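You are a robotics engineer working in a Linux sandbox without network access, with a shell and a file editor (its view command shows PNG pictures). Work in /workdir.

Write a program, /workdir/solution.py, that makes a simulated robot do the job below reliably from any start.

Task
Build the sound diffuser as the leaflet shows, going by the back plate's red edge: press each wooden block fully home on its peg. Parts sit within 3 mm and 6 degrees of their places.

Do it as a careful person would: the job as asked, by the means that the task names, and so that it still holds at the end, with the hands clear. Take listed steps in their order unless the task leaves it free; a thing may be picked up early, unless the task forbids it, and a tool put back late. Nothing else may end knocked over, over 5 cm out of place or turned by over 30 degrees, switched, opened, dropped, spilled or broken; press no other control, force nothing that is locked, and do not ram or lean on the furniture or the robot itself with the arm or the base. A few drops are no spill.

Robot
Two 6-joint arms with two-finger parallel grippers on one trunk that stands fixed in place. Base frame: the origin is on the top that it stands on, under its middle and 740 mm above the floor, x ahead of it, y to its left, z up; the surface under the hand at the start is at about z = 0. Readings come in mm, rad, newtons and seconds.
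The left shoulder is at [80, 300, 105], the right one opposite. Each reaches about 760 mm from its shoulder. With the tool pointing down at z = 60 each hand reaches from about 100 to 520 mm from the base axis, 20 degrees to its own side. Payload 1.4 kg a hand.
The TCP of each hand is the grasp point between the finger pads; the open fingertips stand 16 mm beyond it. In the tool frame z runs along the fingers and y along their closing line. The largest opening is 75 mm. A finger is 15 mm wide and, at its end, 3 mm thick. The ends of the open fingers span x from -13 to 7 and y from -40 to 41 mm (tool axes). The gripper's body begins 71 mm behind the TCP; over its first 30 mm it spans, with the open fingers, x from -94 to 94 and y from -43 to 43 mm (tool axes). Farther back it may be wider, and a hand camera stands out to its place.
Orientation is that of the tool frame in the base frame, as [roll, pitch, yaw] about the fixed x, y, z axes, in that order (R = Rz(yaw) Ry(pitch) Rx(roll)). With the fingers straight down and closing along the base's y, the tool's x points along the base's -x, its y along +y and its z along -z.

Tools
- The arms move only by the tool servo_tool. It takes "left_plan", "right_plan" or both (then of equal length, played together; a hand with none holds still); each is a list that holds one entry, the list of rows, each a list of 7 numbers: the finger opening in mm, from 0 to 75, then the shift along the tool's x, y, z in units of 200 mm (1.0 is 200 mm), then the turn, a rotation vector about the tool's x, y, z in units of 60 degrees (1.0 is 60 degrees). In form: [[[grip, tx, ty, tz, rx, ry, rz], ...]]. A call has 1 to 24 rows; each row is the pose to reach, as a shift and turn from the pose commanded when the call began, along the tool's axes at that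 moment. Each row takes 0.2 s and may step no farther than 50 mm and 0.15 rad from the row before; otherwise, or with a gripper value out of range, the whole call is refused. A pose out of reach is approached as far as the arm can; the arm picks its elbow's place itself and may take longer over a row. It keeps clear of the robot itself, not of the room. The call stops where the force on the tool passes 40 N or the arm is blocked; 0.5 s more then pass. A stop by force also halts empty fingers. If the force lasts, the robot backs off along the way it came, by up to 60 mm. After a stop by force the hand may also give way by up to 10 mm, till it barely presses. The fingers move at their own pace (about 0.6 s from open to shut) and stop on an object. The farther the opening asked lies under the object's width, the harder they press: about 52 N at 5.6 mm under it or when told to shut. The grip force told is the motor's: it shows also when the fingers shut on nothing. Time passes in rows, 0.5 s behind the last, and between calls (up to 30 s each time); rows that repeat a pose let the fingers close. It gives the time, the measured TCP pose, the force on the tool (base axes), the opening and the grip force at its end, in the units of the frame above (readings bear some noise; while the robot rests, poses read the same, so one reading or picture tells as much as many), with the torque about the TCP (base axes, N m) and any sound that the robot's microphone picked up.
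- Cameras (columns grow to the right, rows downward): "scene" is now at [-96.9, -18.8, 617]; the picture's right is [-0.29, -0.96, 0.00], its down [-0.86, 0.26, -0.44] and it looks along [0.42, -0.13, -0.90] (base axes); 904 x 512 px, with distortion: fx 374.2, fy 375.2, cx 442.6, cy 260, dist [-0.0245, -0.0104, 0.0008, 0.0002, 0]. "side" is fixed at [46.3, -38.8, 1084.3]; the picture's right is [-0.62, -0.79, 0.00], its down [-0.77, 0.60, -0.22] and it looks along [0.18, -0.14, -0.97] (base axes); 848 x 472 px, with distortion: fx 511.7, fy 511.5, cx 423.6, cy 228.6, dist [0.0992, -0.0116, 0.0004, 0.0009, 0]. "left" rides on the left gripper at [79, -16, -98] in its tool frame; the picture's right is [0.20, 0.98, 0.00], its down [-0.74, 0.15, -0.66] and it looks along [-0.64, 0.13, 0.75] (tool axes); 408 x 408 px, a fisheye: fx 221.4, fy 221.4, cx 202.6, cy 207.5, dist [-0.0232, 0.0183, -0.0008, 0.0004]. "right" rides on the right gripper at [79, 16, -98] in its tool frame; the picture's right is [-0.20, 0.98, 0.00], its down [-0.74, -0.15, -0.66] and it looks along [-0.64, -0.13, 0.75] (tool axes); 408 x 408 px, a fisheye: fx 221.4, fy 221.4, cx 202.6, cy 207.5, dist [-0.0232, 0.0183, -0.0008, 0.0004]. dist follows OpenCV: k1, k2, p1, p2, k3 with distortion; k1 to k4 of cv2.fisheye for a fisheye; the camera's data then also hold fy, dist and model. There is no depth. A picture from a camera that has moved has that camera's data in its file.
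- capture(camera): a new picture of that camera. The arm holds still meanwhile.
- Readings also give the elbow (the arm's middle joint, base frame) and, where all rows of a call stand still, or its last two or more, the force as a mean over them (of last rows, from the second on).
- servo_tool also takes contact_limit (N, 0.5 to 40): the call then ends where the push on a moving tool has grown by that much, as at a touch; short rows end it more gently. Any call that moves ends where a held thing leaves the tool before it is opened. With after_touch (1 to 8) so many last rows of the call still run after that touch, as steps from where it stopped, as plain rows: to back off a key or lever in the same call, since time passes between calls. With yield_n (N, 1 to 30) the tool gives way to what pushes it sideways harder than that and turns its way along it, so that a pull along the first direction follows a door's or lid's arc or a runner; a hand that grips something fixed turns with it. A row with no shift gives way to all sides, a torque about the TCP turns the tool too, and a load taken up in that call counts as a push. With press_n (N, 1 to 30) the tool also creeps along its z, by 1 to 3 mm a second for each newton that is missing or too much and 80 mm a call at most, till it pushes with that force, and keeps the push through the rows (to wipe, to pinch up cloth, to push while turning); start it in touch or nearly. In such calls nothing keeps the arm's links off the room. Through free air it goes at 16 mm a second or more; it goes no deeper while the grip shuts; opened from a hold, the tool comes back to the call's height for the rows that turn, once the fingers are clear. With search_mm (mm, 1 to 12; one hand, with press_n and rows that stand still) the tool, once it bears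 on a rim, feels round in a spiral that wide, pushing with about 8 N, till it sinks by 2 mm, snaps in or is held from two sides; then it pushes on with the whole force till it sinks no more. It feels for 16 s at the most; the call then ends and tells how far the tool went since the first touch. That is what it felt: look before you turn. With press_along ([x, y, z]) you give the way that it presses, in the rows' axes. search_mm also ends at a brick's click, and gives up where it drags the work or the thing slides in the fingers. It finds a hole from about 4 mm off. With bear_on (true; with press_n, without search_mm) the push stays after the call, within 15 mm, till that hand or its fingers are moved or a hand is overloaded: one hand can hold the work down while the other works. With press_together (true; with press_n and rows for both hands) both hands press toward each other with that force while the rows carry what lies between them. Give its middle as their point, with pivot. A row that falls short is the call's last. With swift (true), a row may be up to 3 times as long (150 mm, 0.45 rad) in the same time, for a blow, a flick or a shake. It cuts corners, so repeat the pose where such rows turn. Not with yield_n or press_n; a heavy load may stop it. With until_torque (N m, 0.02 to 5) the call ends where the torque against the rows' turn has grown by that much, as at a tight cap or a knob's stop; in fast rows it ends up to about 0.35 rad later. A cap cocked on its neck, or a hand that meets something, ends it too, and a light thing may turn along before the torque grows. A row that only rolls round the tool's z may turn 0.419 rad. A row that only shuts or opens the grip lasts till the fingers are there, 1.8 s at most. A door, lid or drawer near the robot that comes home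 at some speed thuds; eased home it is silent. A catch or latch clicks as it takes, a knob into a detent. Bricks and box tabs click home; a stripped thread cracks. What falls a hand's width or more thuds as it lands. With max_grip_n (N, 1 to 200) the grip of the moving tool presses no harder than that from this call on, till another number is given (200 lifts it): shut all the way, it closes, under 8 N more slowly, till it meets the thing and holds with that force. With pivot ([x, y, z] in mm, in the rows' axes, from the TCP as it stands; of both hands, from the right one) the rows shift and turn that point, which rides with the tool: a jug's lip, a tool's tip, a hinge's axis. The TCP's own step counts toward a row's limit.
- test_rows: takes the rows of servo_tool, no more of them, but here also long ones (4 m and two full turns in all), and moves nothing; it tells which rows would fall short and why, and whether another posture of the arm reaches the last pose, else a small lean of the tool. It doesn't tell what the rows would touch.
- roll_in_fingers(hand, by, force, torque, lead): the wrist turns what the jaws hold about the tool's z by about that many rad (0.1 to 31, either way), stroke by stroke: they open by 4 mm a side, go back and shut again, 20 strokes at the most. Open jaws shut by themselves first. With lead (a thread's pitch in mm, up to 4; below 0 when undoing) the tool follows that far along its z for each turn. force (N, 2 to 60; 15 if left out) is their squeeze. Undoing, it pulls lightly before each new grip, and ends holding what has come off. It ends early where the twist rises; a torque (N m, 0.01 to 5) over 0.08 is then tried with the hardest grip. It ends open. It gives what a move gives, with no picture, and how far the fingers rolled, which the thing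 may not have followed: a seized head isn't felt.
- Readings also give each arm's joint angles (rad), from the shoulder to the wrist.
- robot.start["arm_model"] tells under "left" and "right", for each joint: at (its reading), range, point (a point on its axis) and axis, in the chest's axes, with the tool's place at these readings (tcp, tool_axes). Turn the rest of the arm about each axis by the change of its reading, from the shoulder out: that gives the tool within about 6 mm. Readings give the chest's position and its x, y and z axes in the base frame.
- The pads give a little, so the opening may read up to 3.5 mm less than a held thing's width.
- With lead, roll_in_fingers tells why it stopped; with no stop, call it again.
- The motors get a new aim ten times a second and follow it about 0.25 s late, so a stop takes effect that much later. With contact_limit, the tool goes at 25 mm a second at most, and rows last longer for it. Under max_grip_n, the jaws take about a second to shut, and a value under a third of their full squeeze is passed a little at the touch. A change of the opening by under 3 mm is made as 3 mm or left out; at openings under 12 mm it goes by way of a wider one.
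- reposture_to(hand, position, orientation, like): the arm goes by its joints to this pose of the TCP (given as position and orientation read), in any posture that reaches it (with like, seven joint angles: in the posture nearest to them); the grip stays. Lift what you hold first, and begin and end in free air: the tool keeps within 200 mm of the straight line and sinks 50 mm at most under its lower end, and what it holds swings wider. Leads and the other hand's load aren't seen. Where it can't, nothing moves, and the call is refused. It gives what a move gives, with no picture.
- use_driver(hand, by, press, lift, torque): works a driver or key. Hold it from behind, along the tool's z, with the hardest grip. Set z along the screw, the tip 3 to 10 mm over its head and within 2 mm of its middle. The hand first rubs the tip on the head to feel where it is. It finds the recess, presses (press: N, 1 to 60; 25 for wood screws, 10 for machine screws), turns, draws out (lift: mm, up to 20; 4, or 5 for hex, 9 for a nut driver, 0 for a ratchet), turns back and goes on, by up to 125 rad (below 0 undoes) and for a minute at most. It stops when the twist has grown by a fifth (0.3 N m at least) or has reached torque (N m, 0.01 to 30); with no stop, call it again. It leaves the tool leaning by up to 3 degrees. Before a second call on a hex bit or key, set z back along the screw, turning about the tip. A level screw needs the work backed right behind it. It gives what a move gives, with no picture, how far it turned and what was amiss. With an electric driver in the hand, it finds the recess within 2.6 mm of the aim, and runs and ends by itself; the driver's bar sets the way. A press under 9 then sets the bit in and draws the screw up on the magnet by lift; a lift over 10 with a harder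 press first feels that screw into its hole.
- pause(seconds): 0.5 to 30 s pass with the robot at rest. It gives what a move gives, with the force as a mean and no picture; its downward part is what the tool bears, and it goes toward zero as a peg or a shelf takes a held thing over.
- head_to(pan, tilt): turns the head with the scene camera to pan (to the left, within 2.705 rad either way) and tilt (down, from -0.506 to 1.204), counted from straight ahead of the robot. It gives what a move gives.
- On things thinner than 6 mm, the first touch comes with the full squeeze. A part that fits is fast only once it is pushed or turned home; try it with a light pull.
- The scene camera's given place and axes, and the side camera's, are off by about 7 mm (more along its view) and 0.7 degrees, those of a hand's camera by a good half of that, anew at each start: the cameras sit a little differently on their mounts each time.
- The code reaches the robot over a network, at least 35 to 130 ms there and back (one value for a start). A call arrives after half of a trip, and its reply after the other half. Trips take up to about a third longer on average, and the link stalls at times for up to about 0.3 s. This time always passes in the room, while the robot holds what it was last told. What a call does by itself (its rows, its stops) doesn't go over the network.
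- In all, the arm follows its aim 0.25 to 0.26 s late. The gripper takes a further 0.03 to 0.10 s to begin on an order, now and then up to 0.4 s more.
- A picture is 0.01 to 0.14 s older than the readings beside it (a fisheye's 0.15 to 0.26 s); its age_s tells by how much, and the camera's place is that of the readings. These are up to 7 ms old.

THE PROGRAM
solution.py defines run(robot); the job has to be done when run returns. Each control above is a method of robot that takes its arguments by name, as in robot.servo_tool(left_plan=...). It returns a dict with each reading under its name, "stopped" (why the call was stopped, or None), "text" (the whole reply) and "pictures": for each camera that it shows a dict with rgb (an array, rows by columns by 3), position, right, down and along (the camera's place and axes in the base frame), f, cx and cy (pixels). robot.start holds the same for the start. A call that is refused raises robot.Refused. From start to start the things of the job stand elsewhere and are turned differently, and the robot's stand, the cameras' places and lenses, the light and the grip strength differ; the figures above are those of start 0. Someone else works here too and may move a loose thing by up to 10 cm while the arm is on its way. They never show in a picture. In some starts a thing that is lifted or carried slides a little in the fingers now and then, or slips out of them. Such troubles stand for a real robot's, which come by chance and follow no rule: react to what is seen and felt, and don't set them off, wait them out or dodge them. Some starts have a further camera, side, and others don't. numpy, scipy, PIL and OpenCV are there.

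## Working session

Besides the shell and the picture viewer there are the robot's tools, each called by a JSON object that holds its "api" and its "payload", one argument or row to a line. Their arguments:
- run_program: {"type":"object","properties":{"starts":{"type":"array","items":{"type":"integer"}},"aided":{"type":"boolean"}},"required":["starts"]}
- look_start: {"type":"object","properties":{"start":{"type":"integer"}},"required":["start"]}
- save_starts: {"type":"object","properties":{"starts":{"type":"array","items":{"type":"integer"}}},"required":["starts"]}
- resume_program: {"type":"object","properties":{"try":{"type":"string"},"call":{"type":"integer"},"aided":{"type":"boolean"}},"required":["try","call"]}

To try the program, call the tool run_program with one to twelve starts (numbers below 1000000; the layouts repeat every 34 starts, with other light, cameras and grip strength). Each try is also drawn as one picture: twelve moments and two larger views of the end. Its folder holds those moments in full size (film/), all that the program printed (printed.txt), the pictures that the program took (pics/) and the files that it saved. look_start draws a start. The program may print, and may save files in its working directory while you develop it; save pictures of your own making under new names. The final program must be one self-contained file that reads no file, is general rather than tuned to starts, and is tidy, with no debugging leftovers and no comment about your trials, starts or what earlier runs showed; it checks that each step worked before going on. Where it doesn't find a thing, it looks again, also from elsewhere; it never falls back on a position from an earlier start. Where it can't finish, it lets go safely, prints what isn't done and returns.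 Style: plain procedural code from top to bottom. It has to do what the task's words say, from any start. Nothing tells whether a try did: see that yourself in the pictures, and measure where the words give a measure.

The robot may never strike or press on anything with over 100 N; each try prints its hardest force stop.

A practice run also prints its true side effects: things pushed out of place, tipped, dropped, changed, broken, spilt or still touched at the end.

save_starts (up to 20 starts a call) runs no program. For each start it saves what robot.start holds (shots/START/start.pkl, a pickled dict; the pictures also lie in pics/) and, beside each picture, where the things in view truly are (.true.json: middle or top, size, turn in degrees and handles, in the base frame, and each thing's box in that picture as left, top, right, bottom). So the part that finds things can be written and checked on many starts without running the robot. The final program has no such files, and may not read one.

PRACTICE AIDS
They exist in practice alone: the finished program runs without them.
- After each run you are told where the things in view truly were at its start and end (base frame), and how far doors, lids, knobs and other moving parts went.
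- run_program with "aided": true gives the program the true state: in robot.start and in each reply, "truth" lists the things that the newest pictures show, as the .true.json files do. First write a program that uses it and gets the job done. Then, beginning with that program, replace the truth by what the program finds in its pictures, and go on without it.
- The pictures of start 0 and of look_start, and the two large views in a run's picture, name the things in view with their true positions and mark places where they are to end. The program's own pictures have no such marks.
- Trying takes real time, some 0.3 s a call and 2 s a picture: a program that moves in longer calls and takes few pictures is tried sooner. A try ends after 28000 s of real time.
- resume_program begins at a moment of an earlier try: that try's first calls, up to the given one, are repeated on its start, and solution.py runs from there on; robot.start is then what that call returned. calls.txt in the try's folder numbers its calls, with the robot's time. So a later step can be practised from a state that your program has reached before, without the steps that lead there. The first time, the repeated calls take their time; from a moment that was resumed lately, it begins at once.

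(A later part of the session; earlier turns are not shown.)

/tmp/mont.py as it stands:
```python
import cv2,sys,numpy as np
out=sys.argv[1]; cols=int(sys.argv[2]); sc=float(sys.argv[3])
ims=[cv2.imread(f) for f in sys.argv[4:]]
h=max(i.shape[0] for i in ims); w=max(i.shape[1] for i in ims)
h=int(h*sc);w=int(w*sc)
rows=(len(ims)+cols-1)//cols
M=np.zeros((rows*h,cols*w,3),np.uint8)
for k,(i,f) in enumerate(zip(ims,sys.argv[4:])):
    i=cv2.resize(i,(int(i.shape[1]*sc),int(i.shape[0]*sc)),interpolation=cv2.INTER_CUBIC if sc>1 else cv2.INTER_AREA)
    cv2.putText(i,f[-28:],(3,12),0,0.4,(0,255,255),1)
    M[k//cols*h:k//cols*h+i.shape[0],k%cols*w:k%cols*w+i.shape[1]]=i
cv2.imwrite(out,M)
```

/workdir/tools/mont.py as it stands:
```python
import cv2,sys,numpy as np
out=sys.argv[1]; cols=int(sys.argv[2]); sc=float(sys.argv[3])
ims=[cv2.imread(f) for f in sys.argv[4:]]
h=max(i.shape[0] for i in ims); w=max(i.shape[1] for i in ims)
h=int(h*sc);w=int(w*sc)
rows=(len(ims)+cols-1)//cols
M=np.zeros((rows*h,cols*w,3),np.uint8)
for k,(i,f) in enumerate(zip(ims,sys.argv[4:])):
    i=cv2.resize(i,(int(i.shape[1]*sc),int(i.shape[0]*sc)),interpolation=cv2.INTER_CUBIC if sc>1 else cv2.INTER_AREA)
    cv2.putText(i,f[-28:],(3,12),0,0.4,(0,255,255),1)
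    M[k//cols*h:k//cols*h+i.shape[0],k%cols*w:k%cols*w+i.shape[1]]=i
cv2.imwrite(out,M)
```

View /workdir/v/a.png

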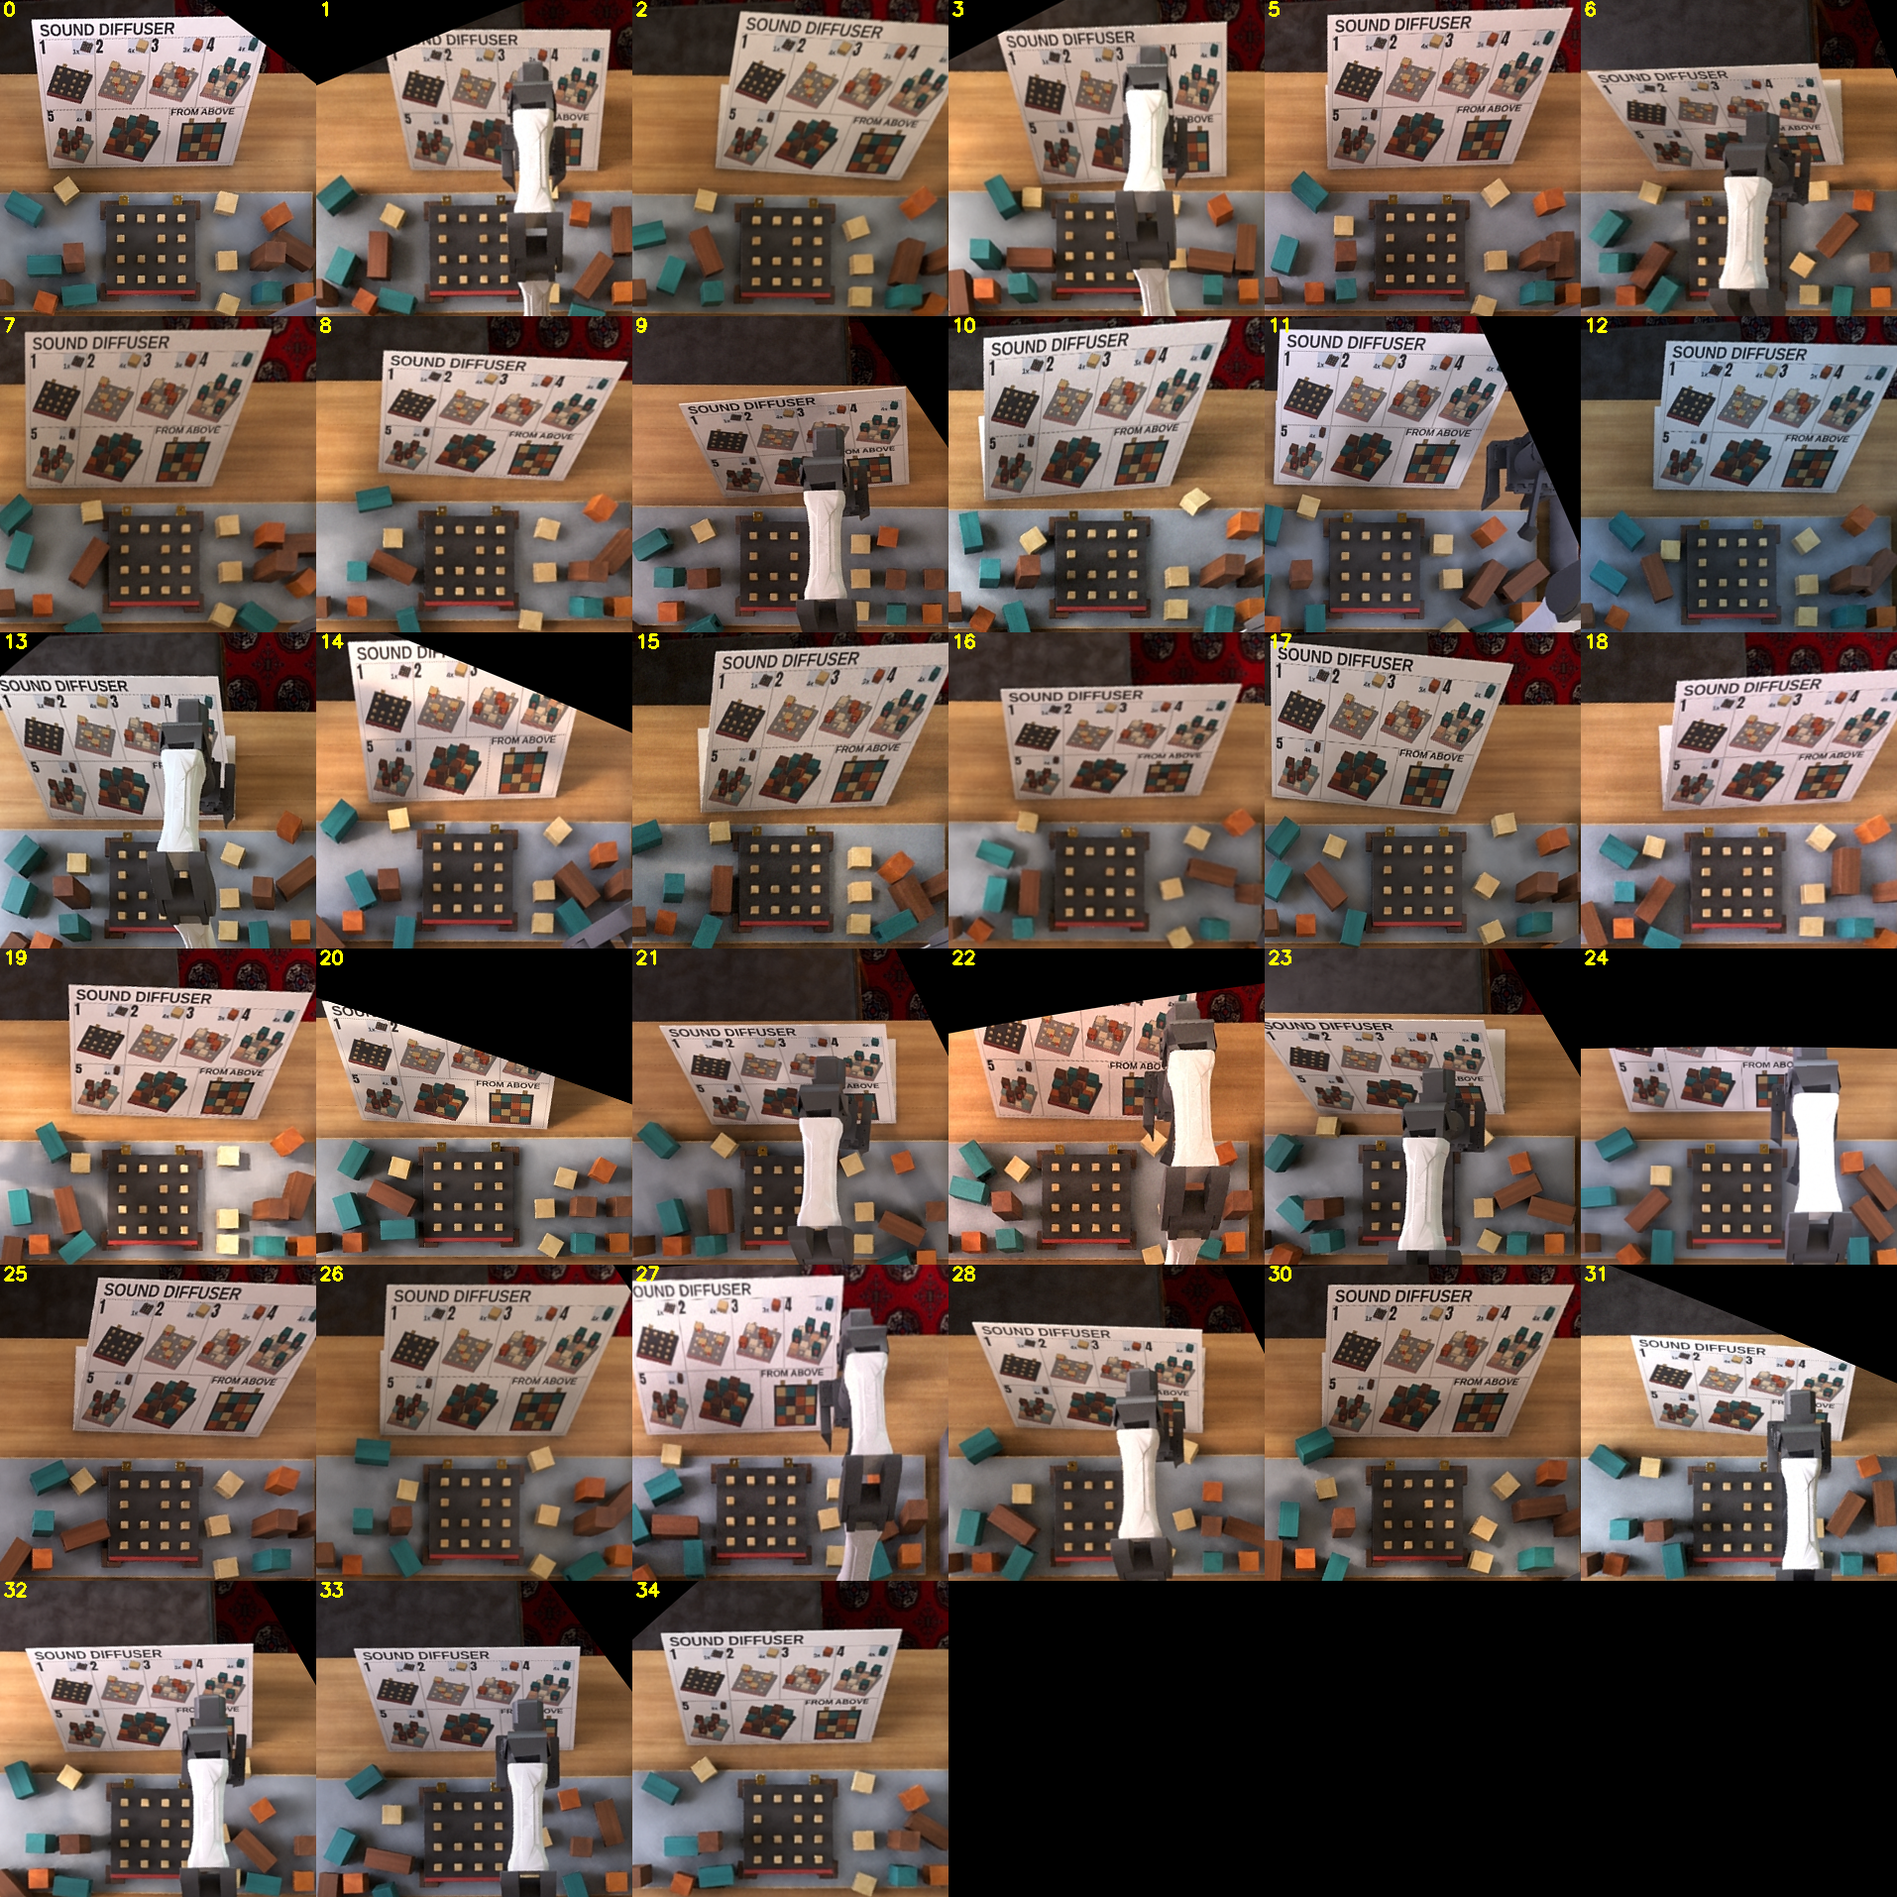

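```bash
cd /workdir; cat > /tmp/z.py <<'E'
import cv2,numpy as np
a=cv2.imread('shots/3/pics/000_scene.png')[80:330,40:290]
b=cv2.imread('shots/3/pics/000_scene.png')[0:250,430:680]
c=cv2.imread('shots/3/pics/000_left.png'); d=cv2.imread('shots/3/pics/000_right.png')
M=np.hstack([cv2.resize(x,(816,816),interpolation=cv2.INTER_LANCZOS4) for x in (a,b)])
M=np.clip(255*(M/255.)**0.6,0,255).astype(np.uint8)
N=np.hstack([cv2.resize(x,(816,816),interpolation=cv2.INTER_LANCZOS4) for x in (c,d)])
cv2.imwrite('v/a.png',np.vstack([M,N]))
E
python3 /tmp/z.py; pip list 2>/dev/null | head -50
```

```text
(no output)
```

View /workdir/v/a.png

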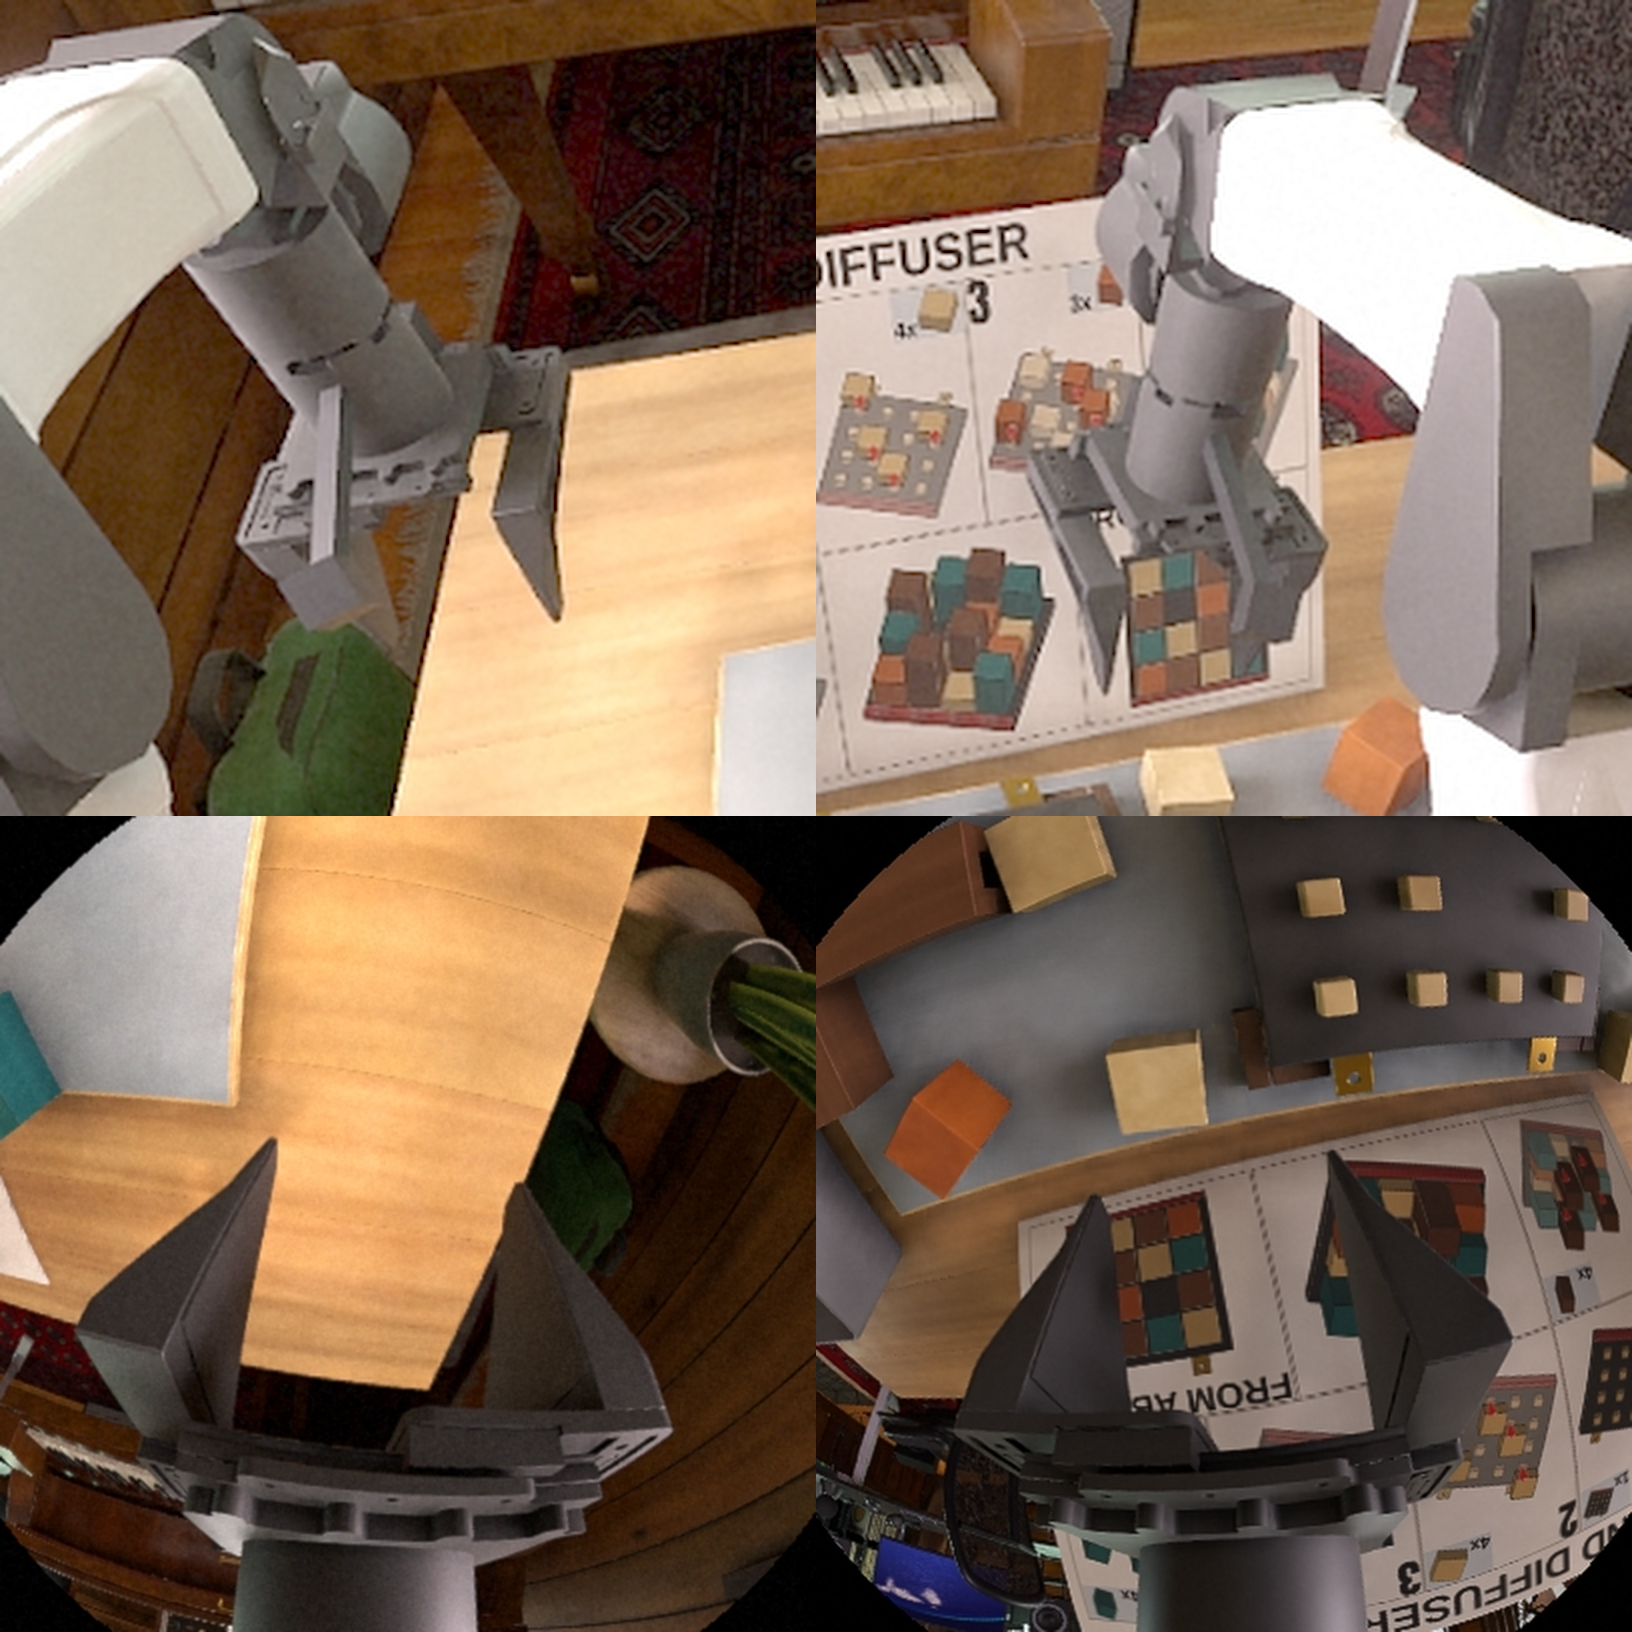

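```bash
cd /workdir; mkdir -p exp; cat > exp/base.py <<'E'
import time, pickle, math
import numpy as np, cv2
from scipy.spatial.transform import Rotation as Rot
def rv(v): return Rot.from_rotvec(np.asarray(v,float)).as_matrix()
def logr(R): return Rot.from_matrix(R).as_rotvec()
def T(R,p):
    M=np.eye(4); M[:3,:3]=R; M[:3,3]=p; return M
def inv(M): return T(M[:3,:3].T,-M[:3,:3].T@M[:3,3])
DOWN=np.diag([-1.,1,-1])
def toolR(yaw,pitch,roll=0):
    return rv([0,0,np.radians(yaw)])@rv([0,-np.radians(pitch),0])@rv([np.radians(roll),0,0])@DOWN
def pose(r,h): return T(Rot.from_euler('xyz',r[h+'_orientation']).as_matrix(),r[h+'_position'])
class S: pass
LOG=[]
def call(name,tag='',**kw):
    t=time.time()
    r=getattr(S.robot,name)(**kw)
    e={k:v for k,v in r.items()}
    e['call']=name; e['kw']=kw; e['tag']=tag; e['real']=time.time()-t; e['cmd']={h:c.copy() for h,c in S.cmd.items()}
    LOG.append(e)
    if 'left_position' in r: S.last=r
    return r
def init(robot):
    S.robot=robot; S.last=robot.start; S.cmd={h:pose(robot.start,h) for h in ('left','right')}; S.grip={'left':75,'right':75}
    LOG.append(dict(robot.start,call='start',tag='',kw={},cmd=dict(S.cmd),real=0))
def rows_to(h,A,B,step=35,astep=0.13,grip=None):
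    D=inv(A)@B; v=logr(D[:3,:3]); n=max(1,int(np.ceil(max(np.linalg.norm(D[:3,3])/step,np.linalg.norm(v)/astep))))
    return [A@T(rv(v*i/n),D[:3,3]*i/n) for i in range(1,n+1)]
def send(h,poses,grip=None,tag='',**kw):
    if grip is not None: S.grip[h]=grip
    for i in range(0,len(poses),24):
        rows=[]
        for P in poses[i:i+24]:
            D=inv(S.cmd[h])@P
            rows.append([float(S.grip[h])]+list(map(float,D[:3,3]/200))+list(map(float,logr(D[:3,:3])/np.radians(60))))
        S.cmd[h]=P
        r=call('servo_tool',tag=tag,**{h+'_plan':[rows]},**kw)
        if r['stopped']:
            print('STOP',tag,r['stopped']); break
    return r
def move(h,B,step=35,astep=0.13,hold=1,**kw):
    return send(h,rows_to(h,S.cmd[h],B,step,astep)+[B]*hold,**kw)
def show(h,tag=''):
    M=pose(S.last,h); C=S.cmd[h]
    print(tag,'t',S.last['t'],'pos',np.round(M[:3,3],1),'err',np.round(M[:3,3]-C[:3,3],1),'aerr',np.round(np.degrees(logr(M[:3,:3]@C[:3,:3].T)),1),'F',S.last[h+'_contact_force'],'w',S.last[h+'_width'],'ff',S.last[h+'_finger_force'],'real %.1f'%LOG[-1]['real'])
def save(): pickle.dump(LOG,open('log.pkl','wb'))
E
cat > exp/e1.py <<'E'
def run(robot):
    init(robot)
    try:
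        t0=time.time()
        r=call('head_to',pan=-0.4,tilt=1.05); print(r.keys(), r['text'])
        r=call('capture',camera='scene'); print(r.keys(), r['text'])
        h='right'
        r=move(h,T(toolR(0,10),[200,-480,170])); show(h); print(r.keys(), r['text'])
        for i,(p,y,pi,ro) in enumerate([([300,-300,190],0,20,0),([330,-160,150],0,0,0),([330,-160,110],0,0,0),([330,-160,110],0,30,0),([380,-100,110],0,30,0),([260,-230,110],0,30,0),([260,-100,110],0,15,0),
              ([330,-160,110],90,0,0),([330,-160,130],90,30,0),([330,-160,130],45,30,0),([330,-160,130],-45,0,0),([330,-160,130],0,0,30),([330,-160,130],0,0,-30),([330,-160,180],0,45,0),([330,-160,110],0,0,0)]):
            r=move(h,T(toolR(y,pi,ro),p)); show(h,str(i)); print(r[h+'_joint angles'])
            call('capture',camera='right',tag=str(i)); call('capture',camera='scene',tag=str(i))
        B=S.cmd[h].copy()
        for ax in range(3):
            for d in [1,1,1,1,2,2,-1,-1,-1,-1,-2,-2,-2,-2,4]:
                B=B.copy(); B[ax,3]+=d
                move(h,B); show(h,'ax%d %d'%(ax,d))
            call('capture',camera='right',tag='ax')
        print('real',time.time()-t0)
    finally: save()
E
cat exp/base.py exp/e1.py > solution.py
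```

```text
(no output)
```

{"api": "run_program", "payload": {
  "starts": [0],
  "aided": true
}}

```text
start 0: the program ran to its end; ended at 78 s after 96 calls; force stops 0; side effects: none; picture: runs/004_start0/film.png
truly, at the start (base frame, mm): orange diffuser block middle [363.0, -438.0, 37.0], turned -61.0 degrees; brown diffuser block middle [269.0, 8.0, 62.0], turned -87.0 degrees; beige diffuser block middle [269.0, -329.0, 25.0], turned -88.0 degrees; teal diffuser block middle [192.0, -1.0, 33.0], turned -88.0 degrees; teal diffuser block middle [258.0, 75.0, 33.0], turned -94.0 degrees; beige diffuser block middle [171.0, -331.0, 25.0], turned -20.0 degrees; brown diffuser block middle [270.0, -407.0, 62.0], turned -94.0 degrees; orange diffuser block middle [175.0, 73.0, 37.0], turned -107.0 degrees; brown diffuser block middle [290.0, -474.0, 33.0], turned 62.0 degrees; orange diffuser block middle [193.0, -487.0, 37.0], turned -89.0 degrees; beige diffuser block middle [428.0, 27.0, 25.0], turned 36.0 degrees; beige diffuser block middle [398.0, -329.0, 25.0], turned 166.0 degrees; teal diffuser block middle [385.0, 120.0, 33.0], turned -123.0 degrees; brown diffuser block middle [195.0, 169.0, 62.0], turned -88.0 degrees; teal diffuser block middle [193.0, -409.0, 50.0], turned -91.0 degrees; orange t-shirt middle [306.0, -685.0, 36.0], its own corners (two of the hem, then the upper outer ends) [[310.0, -764.0, 5.0], [302.0, -692.0, 5.0], [404.0, -636.0, 5.0], [229.0, -740.0, 5.0]], the middle of its top edge [329.0, -601.0, 9.0], 20% lying open
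truly, at the end (base frame, mm): orange diffuser block middle [363.0, -438.0, 37.0], turned -61.0 degrees; brown diffuser block middle [269.0, 8.0, 62.0], turned -87.0 degrees; beige diffuser block middle [269.0, -329.0, 25.0], turned -88.0 degrees; teal diffuser block middle [192.0, -1.0, 33.0], turned -88.0 degrees; teal diffuser block middle [258.0, 75.0, 33.0], turned -94.0 degrees; beige diffuser block middle [171.0, -331.0, 25.0], turned -20.0 degrees; brown diffuser block middle [270.0, -407.0, 62.0], turned -94.0 degrees; orange diffuser block middle [175.0, 73.0, 37.0], turned -107.0 degrees; brown diffuser block middle [290.0, -474.0, 33.0], turned 62.0 degrees; orange diffuser block middle [193.0, -487.0, 37.0], turned -89.0 degrees; beige diffuser block middle [428.0, 27.0, 25.0], turned 36.0 degrees; beige diffuser block middle [398.0, -329.0, 25.0], turned 166.0 degrees; teal diffuser block middle [385.0, 120.0, 33.0], turned -123.0 degrees; brown diffuser block middle [195.0, 169.0, 62.0], turned -88.0 degrees; teal diffuser block middle [193.0, -409.0, 50.0], turned -91.0 degrees; diffuser back plate middle [306.0, -160.0, 27.0], turned -90.0 degrees
[-1.   3.8 -4.3] aerr [12.8 -0.  -0.2] F [-0.6, 0.6, -0.4] w 75.0 ff 0.0 real 0.7
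ax1 -2 t 61.0 pos [ 330.  -155.7  105.7] err [ 0.   4.3 -4.3] aerr [12.8 -0.1 -0.2] F [0.5, 0.6, -0.4] w 75.0 ff 0.1 real 0.8
ax1 -2 t 62.0 pos [ 330.5 -157.2  105.5] err [ 0.5  4.8 -4.5] aerr [12.8 -0.2 -0.2] F [0.5, 1.2, -0.1] w 75.0 ff 0.0 real 0.7
ax1 -2 t 62.9 pos [ 331.4 -159.1  105.6] err [ 1.4  4.9 -4.4] aerr [12.8 -0.2 -0.2] F [1.2, 0.9, 0.7] w 75.0 ff 0.1 real 0.6
ax1 4 t 63.9 pos [ 330.8 -158.   105.4] err [ 0.8  2.  -4.6] aerr [12.8 -0.2 -0. ] F [0.3, 0.7, -0.1] w 75.0 ff 0.0 real 0.6
ax2 1 t 64.9 pos [ 330.8 -157.9  105.5] err [ 0.8  2.1 -5.5] aerr [12.8 -0.2 -0. ] F [-0.3, 0.5, -1.4] w 75.0 ff 0.1 real 0.6
ax2 1 t 65.8 pos [ 330.7 -158.3  105.6] err [ 0.7  1.7 -6.4] aerr [12.8 -0.2 -0.1] F [-1.0, -0.6, -0.8] w 75.0 ff 0.0 real 0.6
ax2 1 t 66.8 pos [ 329.9 -158.8  105.8] err [-0.1  1.2 -7.2] aerr [12.7 -0.  -0.1] F [-1.1, 0.1, -1.3] w 75.0 ff 0.1 real 0.6
ax2 1 t 67.7 pos [ 328.6 -159.2  106. ] err [-1.4  0.8 -8. ] aerr [12.6  0.3 -0.1] F [-0.6, -0.1, -2.6] w 75.0 ff 0.0 real 0.6
ax2 2 t 68.7 pos [ 328.2 -159.4  106.6] err [-1.8  0.6 -9.4] aerr [12.6  0.4 -0.1] F [-1.7, 0.1, -2.9] w 75.0 ff 0.1 real 0.6
ax2 2 t 69.6 pos [ 327.5 -160.   107.9] err [ -2.5   0.  -10.1] aerr [12.5  0.7 -0.3] F [-1.4, -0.6, -2.6] w 75.0 ff 0.0 real 0.7
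ax2 -1 t 70.6 pos [ 327.6 -160.1  108. ] err [-2.4 -0.1 -9. ] aerr [12.5  0.7 -0.3] F [-0.7, -1.1, -3.9] w 75.0 ff 0.1 real 1.0
ax2 -1 t 71.5 pos [ 327.6 -159.8  108.1] err [-2.4  0.2 -7.9] aerr [12.5  0.6 -0.2] F [-0.5, 0.0, -1.6] w 75.0 ff 0.1 real 0.7
ax2 -1 t 72.5 pos [ 327.7 -159.7  108.2] err [-2.3  0.3 -6.8] aerr [12.5  0.6 -0.2] F [-0.6, 0.1, -1.3] w 75.0 ff 0.0 real 0.7
ax2 -1 t 73.4 pos [ 327.7 -159.5  108.2] err [-2.3  0.5 -5.8] aerr [12.5  0.6 -0.2] F [-0.6, -0.5, -1.2] w 75.0 ff 0.1 real 0.8
ax2 -2 t 74.4 pos [ 328.1 -158.9  108.1] err [-1.9  1.1 -3.9] aerr [12.6  0.4 -0. ] F [2.0, 0.2, 0.4] w 75.0 ff 0.1 real 0.7
ax2 -2 t 75.3 pos [ 329.5 -158.1  107.7] err [-0.5  1.9 -2.3] aerr [12.7  0.1  0. ] F [1.7, 0.9, 0.4] w 75.0 ff 0.0 real 0.8
ax2 -2 t 76.3 pos [ 330.4 -157.7  107.8] err [ 0.4  2.3 -0.2] aerr [12.8 -0.2  0. ] F [2.4, 0.1, 2.4] w 75.0 ff 0.1 real 1.0
ax2 -2 t 77.2 pos [ 331.  -157.5  106.1] err [1.  2.5 0.1] aerr [12.9 -0.3  0.1] F [2.8, 0.0, 0.7] w 75.0 ff 0.1 real 0.7
ax2 4 t 78.2 pos [ 331.  -157.5  106.2] err [ 1.   2.5 -3.8] aerr [12.9 -0.4  0. ] F [2.0, 0.1, 1.1] w 75.0 ff 0.1 real 0.7
real 87.65218687057495
```

```bash
cd /workdir; ls runs/004_start0 runs/004_start0/pics | head -30; head -110 runs/004_start0/printed.txt | cut -c1-400
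```

```text
runs/004_start0:
calls.txt
film
film.png
log.pkl
pics
printed.txt
solution.py

runs/004_start0/pics:
000_left.json
000_left.png
000_right.json
000_right.png
000_scene.json
000_scene.png
000_side.json
000_side.png
002_scene.json
002_scene.png
005_right.json
005_right.png
006_scene.json
006_scene.png
008_right.json
008_right.png
009_scene.json
009_scene.png
011_right.json
011_right.png
dict_keys(['stopped', 'text', 't', 'left_position', 'left_orientation', 'left_contact_force', 'left_moment', 'left_width', 'left_finger_force', 'left_joint angles', 'left_elbow', 'right_position', 'right_orientation', 'right_contact_force', 'right_moment', 'right_width', 'right_finger_force', 'right_joint angles', 'right_elbow', 'chest position', 'chest axes', 'head pan, tilt', 'truth', 'pictures'
left_position: [397.1, 294.5, 117.0]
left_orientation: [-3.131, -0.003, -3.138]
left_contact_force: [-0.7, -0.1, 0.4]
left_moment: [0.01, -0.02, 0.03]
left_width: 75.0
left_finger_force: 0.0
left_joint angles: [0.009, 0.431, 0.0, 1.33, 1.384, 1.56, 0.014]
left_elbow: [190.1, 299.0, 344.7]
right_position: [158.4, -539.4, 124.7]
right_orientation: [3.136, -0.015, 3.133]
right_contact_force: [-1.3, -0.2, -0.4]
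right_moment: [0.02, -0.01, 0.03]
right_width: 75.0
right_finger_force: 0.1
right_joint angles: [-1.028, 0.035, 0.0, 1.794, 1.323, 1.581, -1.021]
right_elbow: [75.2, -325.0, 368.9]
chest position: [0.1, -0.1, 105.1]
chest axes: [[1.0, 0.0, 0.0], [0.0, 1.0, 0.0], [0.0, 0.0, 1.0]]
head pan, tilt: [-0.396, 1.054]
dict_keys(['stopped', 'text', 'taken', 'truth', 'pictures']) taken
 t 2.6 pos [ 197.3 -483.2  163.7] err [-2.7 -3.2 -6.3] aerr [-0.1  1.5  0.5] F [-1.7, -0.3, -2.1] w 75.0 ff 0.0 real 1.1
dict_keys(['stopped', 'text', 't', 'left_position', 'left_orientation', 'left_contact_force', 'left_moment', 'left_width', 'left_finger_force', 'left_joint angles', 'left_elbow', 'right_position', 'right_orientation', 'right_contact_force', 'right_moment', 'right_width', 'right_finger_force', 'right_joint angles', 'right_elbow', "right joints allow a turn about the tool's z of", 'chest position', 
left_position: [397.1, 294.5, 117.0]
left_orientation: [-3.131, -0.003, -3.138]
left_contact_force: [0.1, 0.4, -0.7]
left_moment: [0.01, 0.0, 0.0]
left_width: 75.0
left_finger_force: 0.1
left_joint angles: [0.009, 0.431, 0.0, 1.33, 1.384, 1.56, 0.014]
left_elbow: [190.1, 299.0, 344.7]
right_position: [197.3, -483.2, 163.7]
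right_orientation: [-3.14, 0.148, -3.133]
right_contact_force: [-1.7, -0.3, -2.1]
right_moment: [-0.08, 0.03, 0.03]
right_width: 75.0
right_finger_force: 0.0
right_joint angles: [-0.864, -0.134, 0.0, 1.78, 1.4, 1.457, -0.867]
right_elbow: [50.1, -287.8, 367.0]
right joints allow a turn about the tool's z of: [3.142, -1.222]
chest position: [0.1, -0.1, 105.1]
chest axes: [[1.0, 0.0, 0.0], [0.0, 1.0, 0.0], [0.0, 0.0, 1.0]]
head pan, tilt: [-0.398, 1.052]
0 t 4.5 pos [ 291.3 -298.3  185.2] err [-8.7  1.7 -4.8] aerr [0.6 1.5 1.3] F [-3.6, -0.9, -3.0] w 75.0 ff 0.1 real 1.5
[0.0, -0.255, 0.0, 1.799, 1.274, 1.553, -0.019]
1 t 6.4 pos [ 330.6 -163.2  147.9] err [ 0.6 -3.2 -2.1] aerr [-0.6 -0.8  0.7] F [-3.9, -2.5, -3.1] w 75.0 ff 0.1 real 1.4
[0.419, 0.272, 0.0, 1.422, 1.44, 1.585, 0.407]
2 t 7.6 pos [ 329.6 -163.3  113.4] err [-0.4 -3.3  3.4] aerr [-0.8 -0.3  0.3] F [1.8, 0.3, 0.8] w 75.0 ff 0.0 real 0.9
[0.419, 0.271, 0.0, 1.562, 1.311, 1.585, 0.414]
3 t 9.5 pos [ 328.1 -159.8  107.4] err [-1.9  0.2 -2.6] aerr [0.1 1.9 0.5] F [3.7, 1.2, 1.5] w 75.0 ff 0.0 real 1.5
[0.548, -0.129, 0.0, 2.039, 0.803, 1.813, 0.485]
4 t 10.9 pos [ 375.3 -102.3  107.8] err [-4.7 -2.3 -2.2] aerr [0.3 0.8 0.7] F [-2.9, -3.7, -2.2] w 75.0 ff 0.1 real 1.1
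[0.625, 0.129, 0.0, 1.78, 0.799, 1.852, 0.553]
5 t 13.0 pos [ 266.4 -227.7  114.1] err [6.4 2.3 4.1] aerr [ 0.3 -1.2 -0.5] F [0.9, 2.7, 2.4] w 75.0 ff 0.1 real 1.7
[0.429, -0.532, 0.0, 2.299, 0.873, 1.789, 0.384]
6 t 14.6 pos [ 261.1 -102.6  107.6] err [ 1.1 -2.6 -2.4] aerr [-0.4 -0.8  0.5] F [-2.3, -3.6, -2.6] w 75.0 ff 0.1 real 1.2
[0.787, -0.021, 0.0, 1.897, 1.07, 1.77, 0.759]
7 t 18.1 pos [ 328.1 -160.8  109.2] err [-1.9 -0.8 -0.8] aerr [-0.1 -0.7 -0.8] F [-4.5, -2.7, -1.4] w 75.0 ff 0.2 real 2.5
[0.604, 0.195, 0.0, 1.672, 1.264, 1.58, -0.953]
8 t 19.9 pos [ 330.5 -161.9  127.3] err [ 0.5 -1.9 -2.7] aerr [-1.6  0.7 -0.5] F [4.6, 1.8, 2.4] w 75.0 ff 0.0 real 1.5
[0.344, 0.016, 0.0, 1.801, 1.15, 1.105, -1.173]
9 t 22.2 pos [ 330.3 -159.8  129. ] err [ 0.3  0.2 -1. ] aerr [0.  0.9 1.1] F [4.6, -0.2, 3.3] w 75.0 ff 0.1 real 1.6
[0.419, -0.159, 0.0, 1.988, 0.834, 1.377, -0.335]
10 t 25.6 pos [ 327.3 -162.   127.4] err [-2.7 -2.  -2.6] aerr [-0.7 -0.7  1.5] F [-4.7, -1.7, -2.5] w 75.0 ff 0.0 real 2.8
[0.354, 0.168, 0.0, 1.63, 1.335, 1.587, 1.114]
11 t 28.1 pos [ 330.6 -160.4  133.7] err [ 0.6 -0.4  3.7] aerr [-1.3 -0.4 -0.7] F [0.8, 1.2, 1.9] w 75.0 ff 0.1 real 2.1
[0.187, 0.143, 0.0, 1.719, 1.166, 1.082, 0.227]
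12 t 30.4 pos [ 327.5 -159.5  127.6] err [-2.5  0.5 -2.4] aerr [14.8  0.   0.3] F [-4.9, -4.1, -2.6] w 75.0 ff 0.0 real 2.0
[0.534, 0.387, 0.0, 1.375, 1.515, 1.798, 0.545]
13 t 32.8 pos [ 327.7 -173.2  176.7] err [ -2.3 -13.2  -3.3] aerr [12.8  0.6 -0.5] F [1.1, 2.4, 1.8] w 75.0 ff 0.1 real 2.1
[0.476, -0.456, 0.0, 2.135, 0.684, 1.758, 0.501]
14 t 35.1 pos [ 328.2 -157.6  106.2] err [-1.8  2.4 -3.8] aerr [12.8 -1.  -0.3] F [-4.7, -1.1, -1.3] w 75.0 ff 0.0 real 1.8
[0.328, 0.187, 0.0, 1.709, 1.157, 1.365, 0.342]
ax0 1 t 36.2 pos [ 329.  -157.2  108.1] err [-2.   2.8 -1.9] aerr [12.9 -0.9 -0.2] F [-5.9, -0.6, -2.7] w 75.0 ff 0.1 real 0.8
ax0 1 t 37.1 pos [ 329.  -157.2  108. ] err [-3.   2.8 -2. ] aerr [12.9 -0.9 -0.1] F [-4.7, -1.0, -0.6] w 75.0 ff 0.0 real 0.8
ax0 1 t 38.1 pos [ 329.9 -156.9  107.2] err [-3.1  3.1 -2.8] aerr [12.9 -0.7 -0.1] F [-6.5, -0.7, -2.3] w 75.0 ff 0.1 real 0.7
ax0 1 t 39.0 pos [ 330.3 -157.4  107.5] err [-3.7  2.6 -2.5] aerr [12.9 -0.8 -0.1] F [-5.9, -0.9, -2.3] w 75.0 ff 0.1 real 0.7
ax0 2 t 40.0 pos [ 332.5 -157.1  107.5] err [-3.5  2.9 -2.5] aerr [12.9 -0.8 -0.1] F [-5.6, -0.4, -1.7] w 75.0 ff 0.1 real 0.8
ax0 2 t 40.9 pos [ 334.8 -156.9  107.8] err [-3.2  3.1 -2.2] aerr [12.9 -0.8 -0.1] F [-5.0, -0.7, -2.4] w 75.0 ff 0.0 real 0.8
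ax0 -1 t 41.9 pos [ 335.  -157.1  107.5] err [-2.   2.9 -2.5] aerr [12.9 -0.8 -0.1] F [-5.7, -1.5, -2.8] w 75.0 ff 0.0 real 1.0
ax0 -1 t 42.8 pos [ 335.  -157.   107.5] err [-1.   3.  -2.5] aerr [12.9 -0.8 -0.1] F [-4.2, -1.4, -2.8] w 75.0 ff 0.1 real 0.7
ax0 -1 t 43.8 pos [ 335.  -157.1  107.6] err [ 0.   2.9 -2.4] aerr [12.9 -0.8 -0.1] F [-2.5, 0.1, -1.9] w 75.0 ff 0.0 real 0.7
ax0 -1 t 44.7 pos [ 335.  -156.9  107.6] err [ 1.   3.1 -2.4] aerr [12.9 -0.8 -0.1] F [-1.2, -0.9, -0.7] w 75.0 ff 0.0 real 0.7
ax0 -2 t 45.7 pos [ 334.8 -156.6  107.6] err [ 2.8  3.4 -2.4] aerr [12.9 -0.8 -0. ] F [2.3, 0.0, 0.9] w 75.0 ff 0.0 real 0.7
ax0 -2 t 46.6 pos [ 334.6 -156.5  107.6] err [ 4.6  3.5 -2.4] aerr [12.9 -0.8 -0. ] F [3.3, 1.2, 0.4] w 75.0 ff 0.1 real 0.7
ax0 -2 t 47.6 pos [ 331.9 -156.9  105.6] err [ 3.9  3.1 -4.4] aerr [12.8 -0.3  0. ] F [4.3, 1.8, 0.7] w 75.0 ff 0.1 real 1.0
ax0 -2 t 48.6 pos [ 329.7 -157.3  104.9] err [ 3.7  2.7 -5.1] aerr [12.7 -0.1  0. ] F [5.0, 0.8, 1.4] w 75.0 ff 0.1 real 0.7
ax0 4 t 49.5 pos [ 330.2 -158.1  104.8] err [ 0.2  1.9 -5.2] aerr [12.7 -0.1 -0.1] F [0.9, 0.4, 0.0] w 75.0 ff 0.1 real 0.7
ax1 1 t 50.5 pos [ 330.  -157.3  104.8] err [ 0.   1.7 -5.2] aerr [12.7 -0.1  0. ] F [-0.5, -0.3, -1.0] w 75.0 ff 0.0 real 0.7
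ax1 1 t 51.5 pos [ 329.9 -157.   104.8] err [-0.1  1.  -5.2] aerr [12.7 -0.1  0. ] F [0.0, -0.4, -1.6] w 75.0 ff 0.1 real 0.7
ax1 1 t 52.4 pos [ 329.9 -156.8  104.9] err [-0.1  0.2 -5.1] aerr [12.7 -0.1  0. ] F [-0.6, -0.2, -0.2] w 75.0 ff 0.1 real 0.7
ax1 1 t 53.4 pos [ 329.7 -156.2  105.2] err [-0.3 -0.2 -4.8] aerr [12.7 -0.   0.1] F [-0.2, -0.4, -1.0] w 75.0 ff 0.1 real 1.2
ax1 2 t 54.3 pos [ 328.6 -154.4  105.1] err [-1.4 -0.4 -4.9] aerr [12.8  0.   0.1] F [-1.4, -1.7, -1.4] w 75.0 ff 0.3 real 0.8
ax1 2 t 55.3 pos [ 328.1 -152.9  105.5] err [-1.9 -0.9 -4.5] aerr [12.8  0.   0.1] F [-1.4, -1.6, -2.7] w 75.0 ff 0.1 real 0.8
ax1 -1 t 56.2 pos [ 328.2 -152.9  105.5] err [-1.8  0.1 -4.5] aerr [12.8  0.   0.1] F [-2.8, -0.9, -1.9] w 75.0 ff 0.1 real 0.8
ax1 -1 t 57.2 pos [ 328.4 -153.2  105.6] err [-1.6  0.8 -4.4] aerr [12.8 -0.  -0. ] F [-0.6, -0.9, -1.3] w 75.0 ff 0.2 real 0.8
ax1 -1 t 58.1 pos [ 328.6 -153.3  105.6] err [-1.4  1.7 -4.4] aerr [12.8 -0.  -0. ] F [-2.0, -0.8, -2.0] w 75.0 ff 0.1 real 0.8
ax1 -1 t 59.1 pos [ 328.7 -153.7  105.7] err [-1.3  2.3 -4.3] aerr [12.8 -0.  -0.1] F [-1.4, 0.6, -1.4] w 75.0 ff 0.1 real 1.1
ax1 -2 t 60.0 pos [ 329.  -154.2  105.7] err [-1.   3.8 -4.3] aerr [12.8 -0.  -0.2] F [-0.6, 0.6, -0.4] w 75.0 ff 0.0 real 0.7
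ax1 -2 t 61.0 pos [ 330.  -155.7  105.7] err [ 0.   4.3 -4.3] aerr [12.8 -0.1 -0.2] F [0.5, 0.6, -0.4] w 75.0 ff 0.1 real 0.8
ax1 -2 t 62.0 pos [ 330.5 -157.2  105.5] err [ 0.5  4.8 -4.5] aerr [12.8 -0.2 -0.2] F [0.5, 1.2, -0.1] w 75.0 ff 0.0 real 0.7
ax1 -2 t 62.9 pos [ 331.4 -159.1  105.6] err [ 1.4  4.9 -4.4] aerr [12.8 -0.2 -0.2] F [1.2, 0.9, 0.7] w 75.0 ff 0.1 real 0.6
ax1 4 t 63.9 pos [ 330.8 -158.   105.4] err [ 0.8  2.  -4.6] aerr [12.8 -0.2 -0. ] F [0.3, 0.7, -0.1] w 75.0 ff 0.0 real 0.6
ax2 1 t 64.9 pos [ 330.8 -157.9  105.5] err [ 0.8  2.1 -5.5] aerr [12.8 -0.2 -0. ] F [-0.3, 0.5, -1.4] w 75.0 ff 0.1 real 0.6
ax2 1 t 65.8 pos [ 330.7 -158.3  105.6] err [ 0.7  1.7 -6.4] aerr [12.8 -0.2 -0.1] F [-1.0, -0.6, -0.8] w 75.0 ff 0.0 real 0.6
ax2 1 t 66.8 pos [ 329.9 -158.8  105.8] err [-0.1  1.2 -7.2] aerr [12.7 -0.  -0.1] F [-1.1, 0.1, -1.3] w 75.0 ff 0.1 real 0.6
ax2 1 t 67.7 pos [ 328.6 -159.2  106. ] err [-1.4  0.8 -8. ] aerr [12.6  0.3 -0.1] F [-0.6, -0.1, -2.6] w 75.0 ff 0.0 real 0.6
ax2 2 t 68.7 pos [ 328.2 -159.4  106.6] err [-1.8  0.6 -9.4] aerr [12.6  0.4 -0.1] F [-1.7, 0.1, -2.9] w 75.0 ff 0.1 real 0.6
ax2 2 t 69.6 pos [ 327.5 -160.   107.9] err [ -2.5   0.  -10.1] aerr [12.5  0.7 -0.3] F [-1.4, -0.6, -2.6] w 75.0 ff 0.0 real 0.7
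ax2 -1 t 70.6 pos [ 327.6 -160.1  108. ] err [-2.4 -0.1 -9. ] aerr [12.5  0.7 -0.3] F [-0.7, -1.1, -3.9] w 75.0 ff 0.1 real 1.0
```

```bash
cd /workdir; R=runs/004_start0/pics; python3 tools/mont.py v/a.png 4 1.2 $R/0{05,08,11,14,17,20,26,29}_right.png; python3 -c "
import cv2,numpy as np
R='runs/004_start0/pics/'
ims=[cv2.resize(cv2.imread(R+'%03d_scene.png'%i)[0:300,280:600],None,fx=2,fy=2,interpolation=cv2.INTER_CUBIC) for i in (12,27,30,33,36,45)]
M=np.vstack([np.hstack(ims[:3]),np.hstack(ims[3:])])
cv2.imwrite('v/b.png',np.clip(255*(M/255.)**0.7,0,255).astype(np.uint8))"
```

```text
(no output)
```

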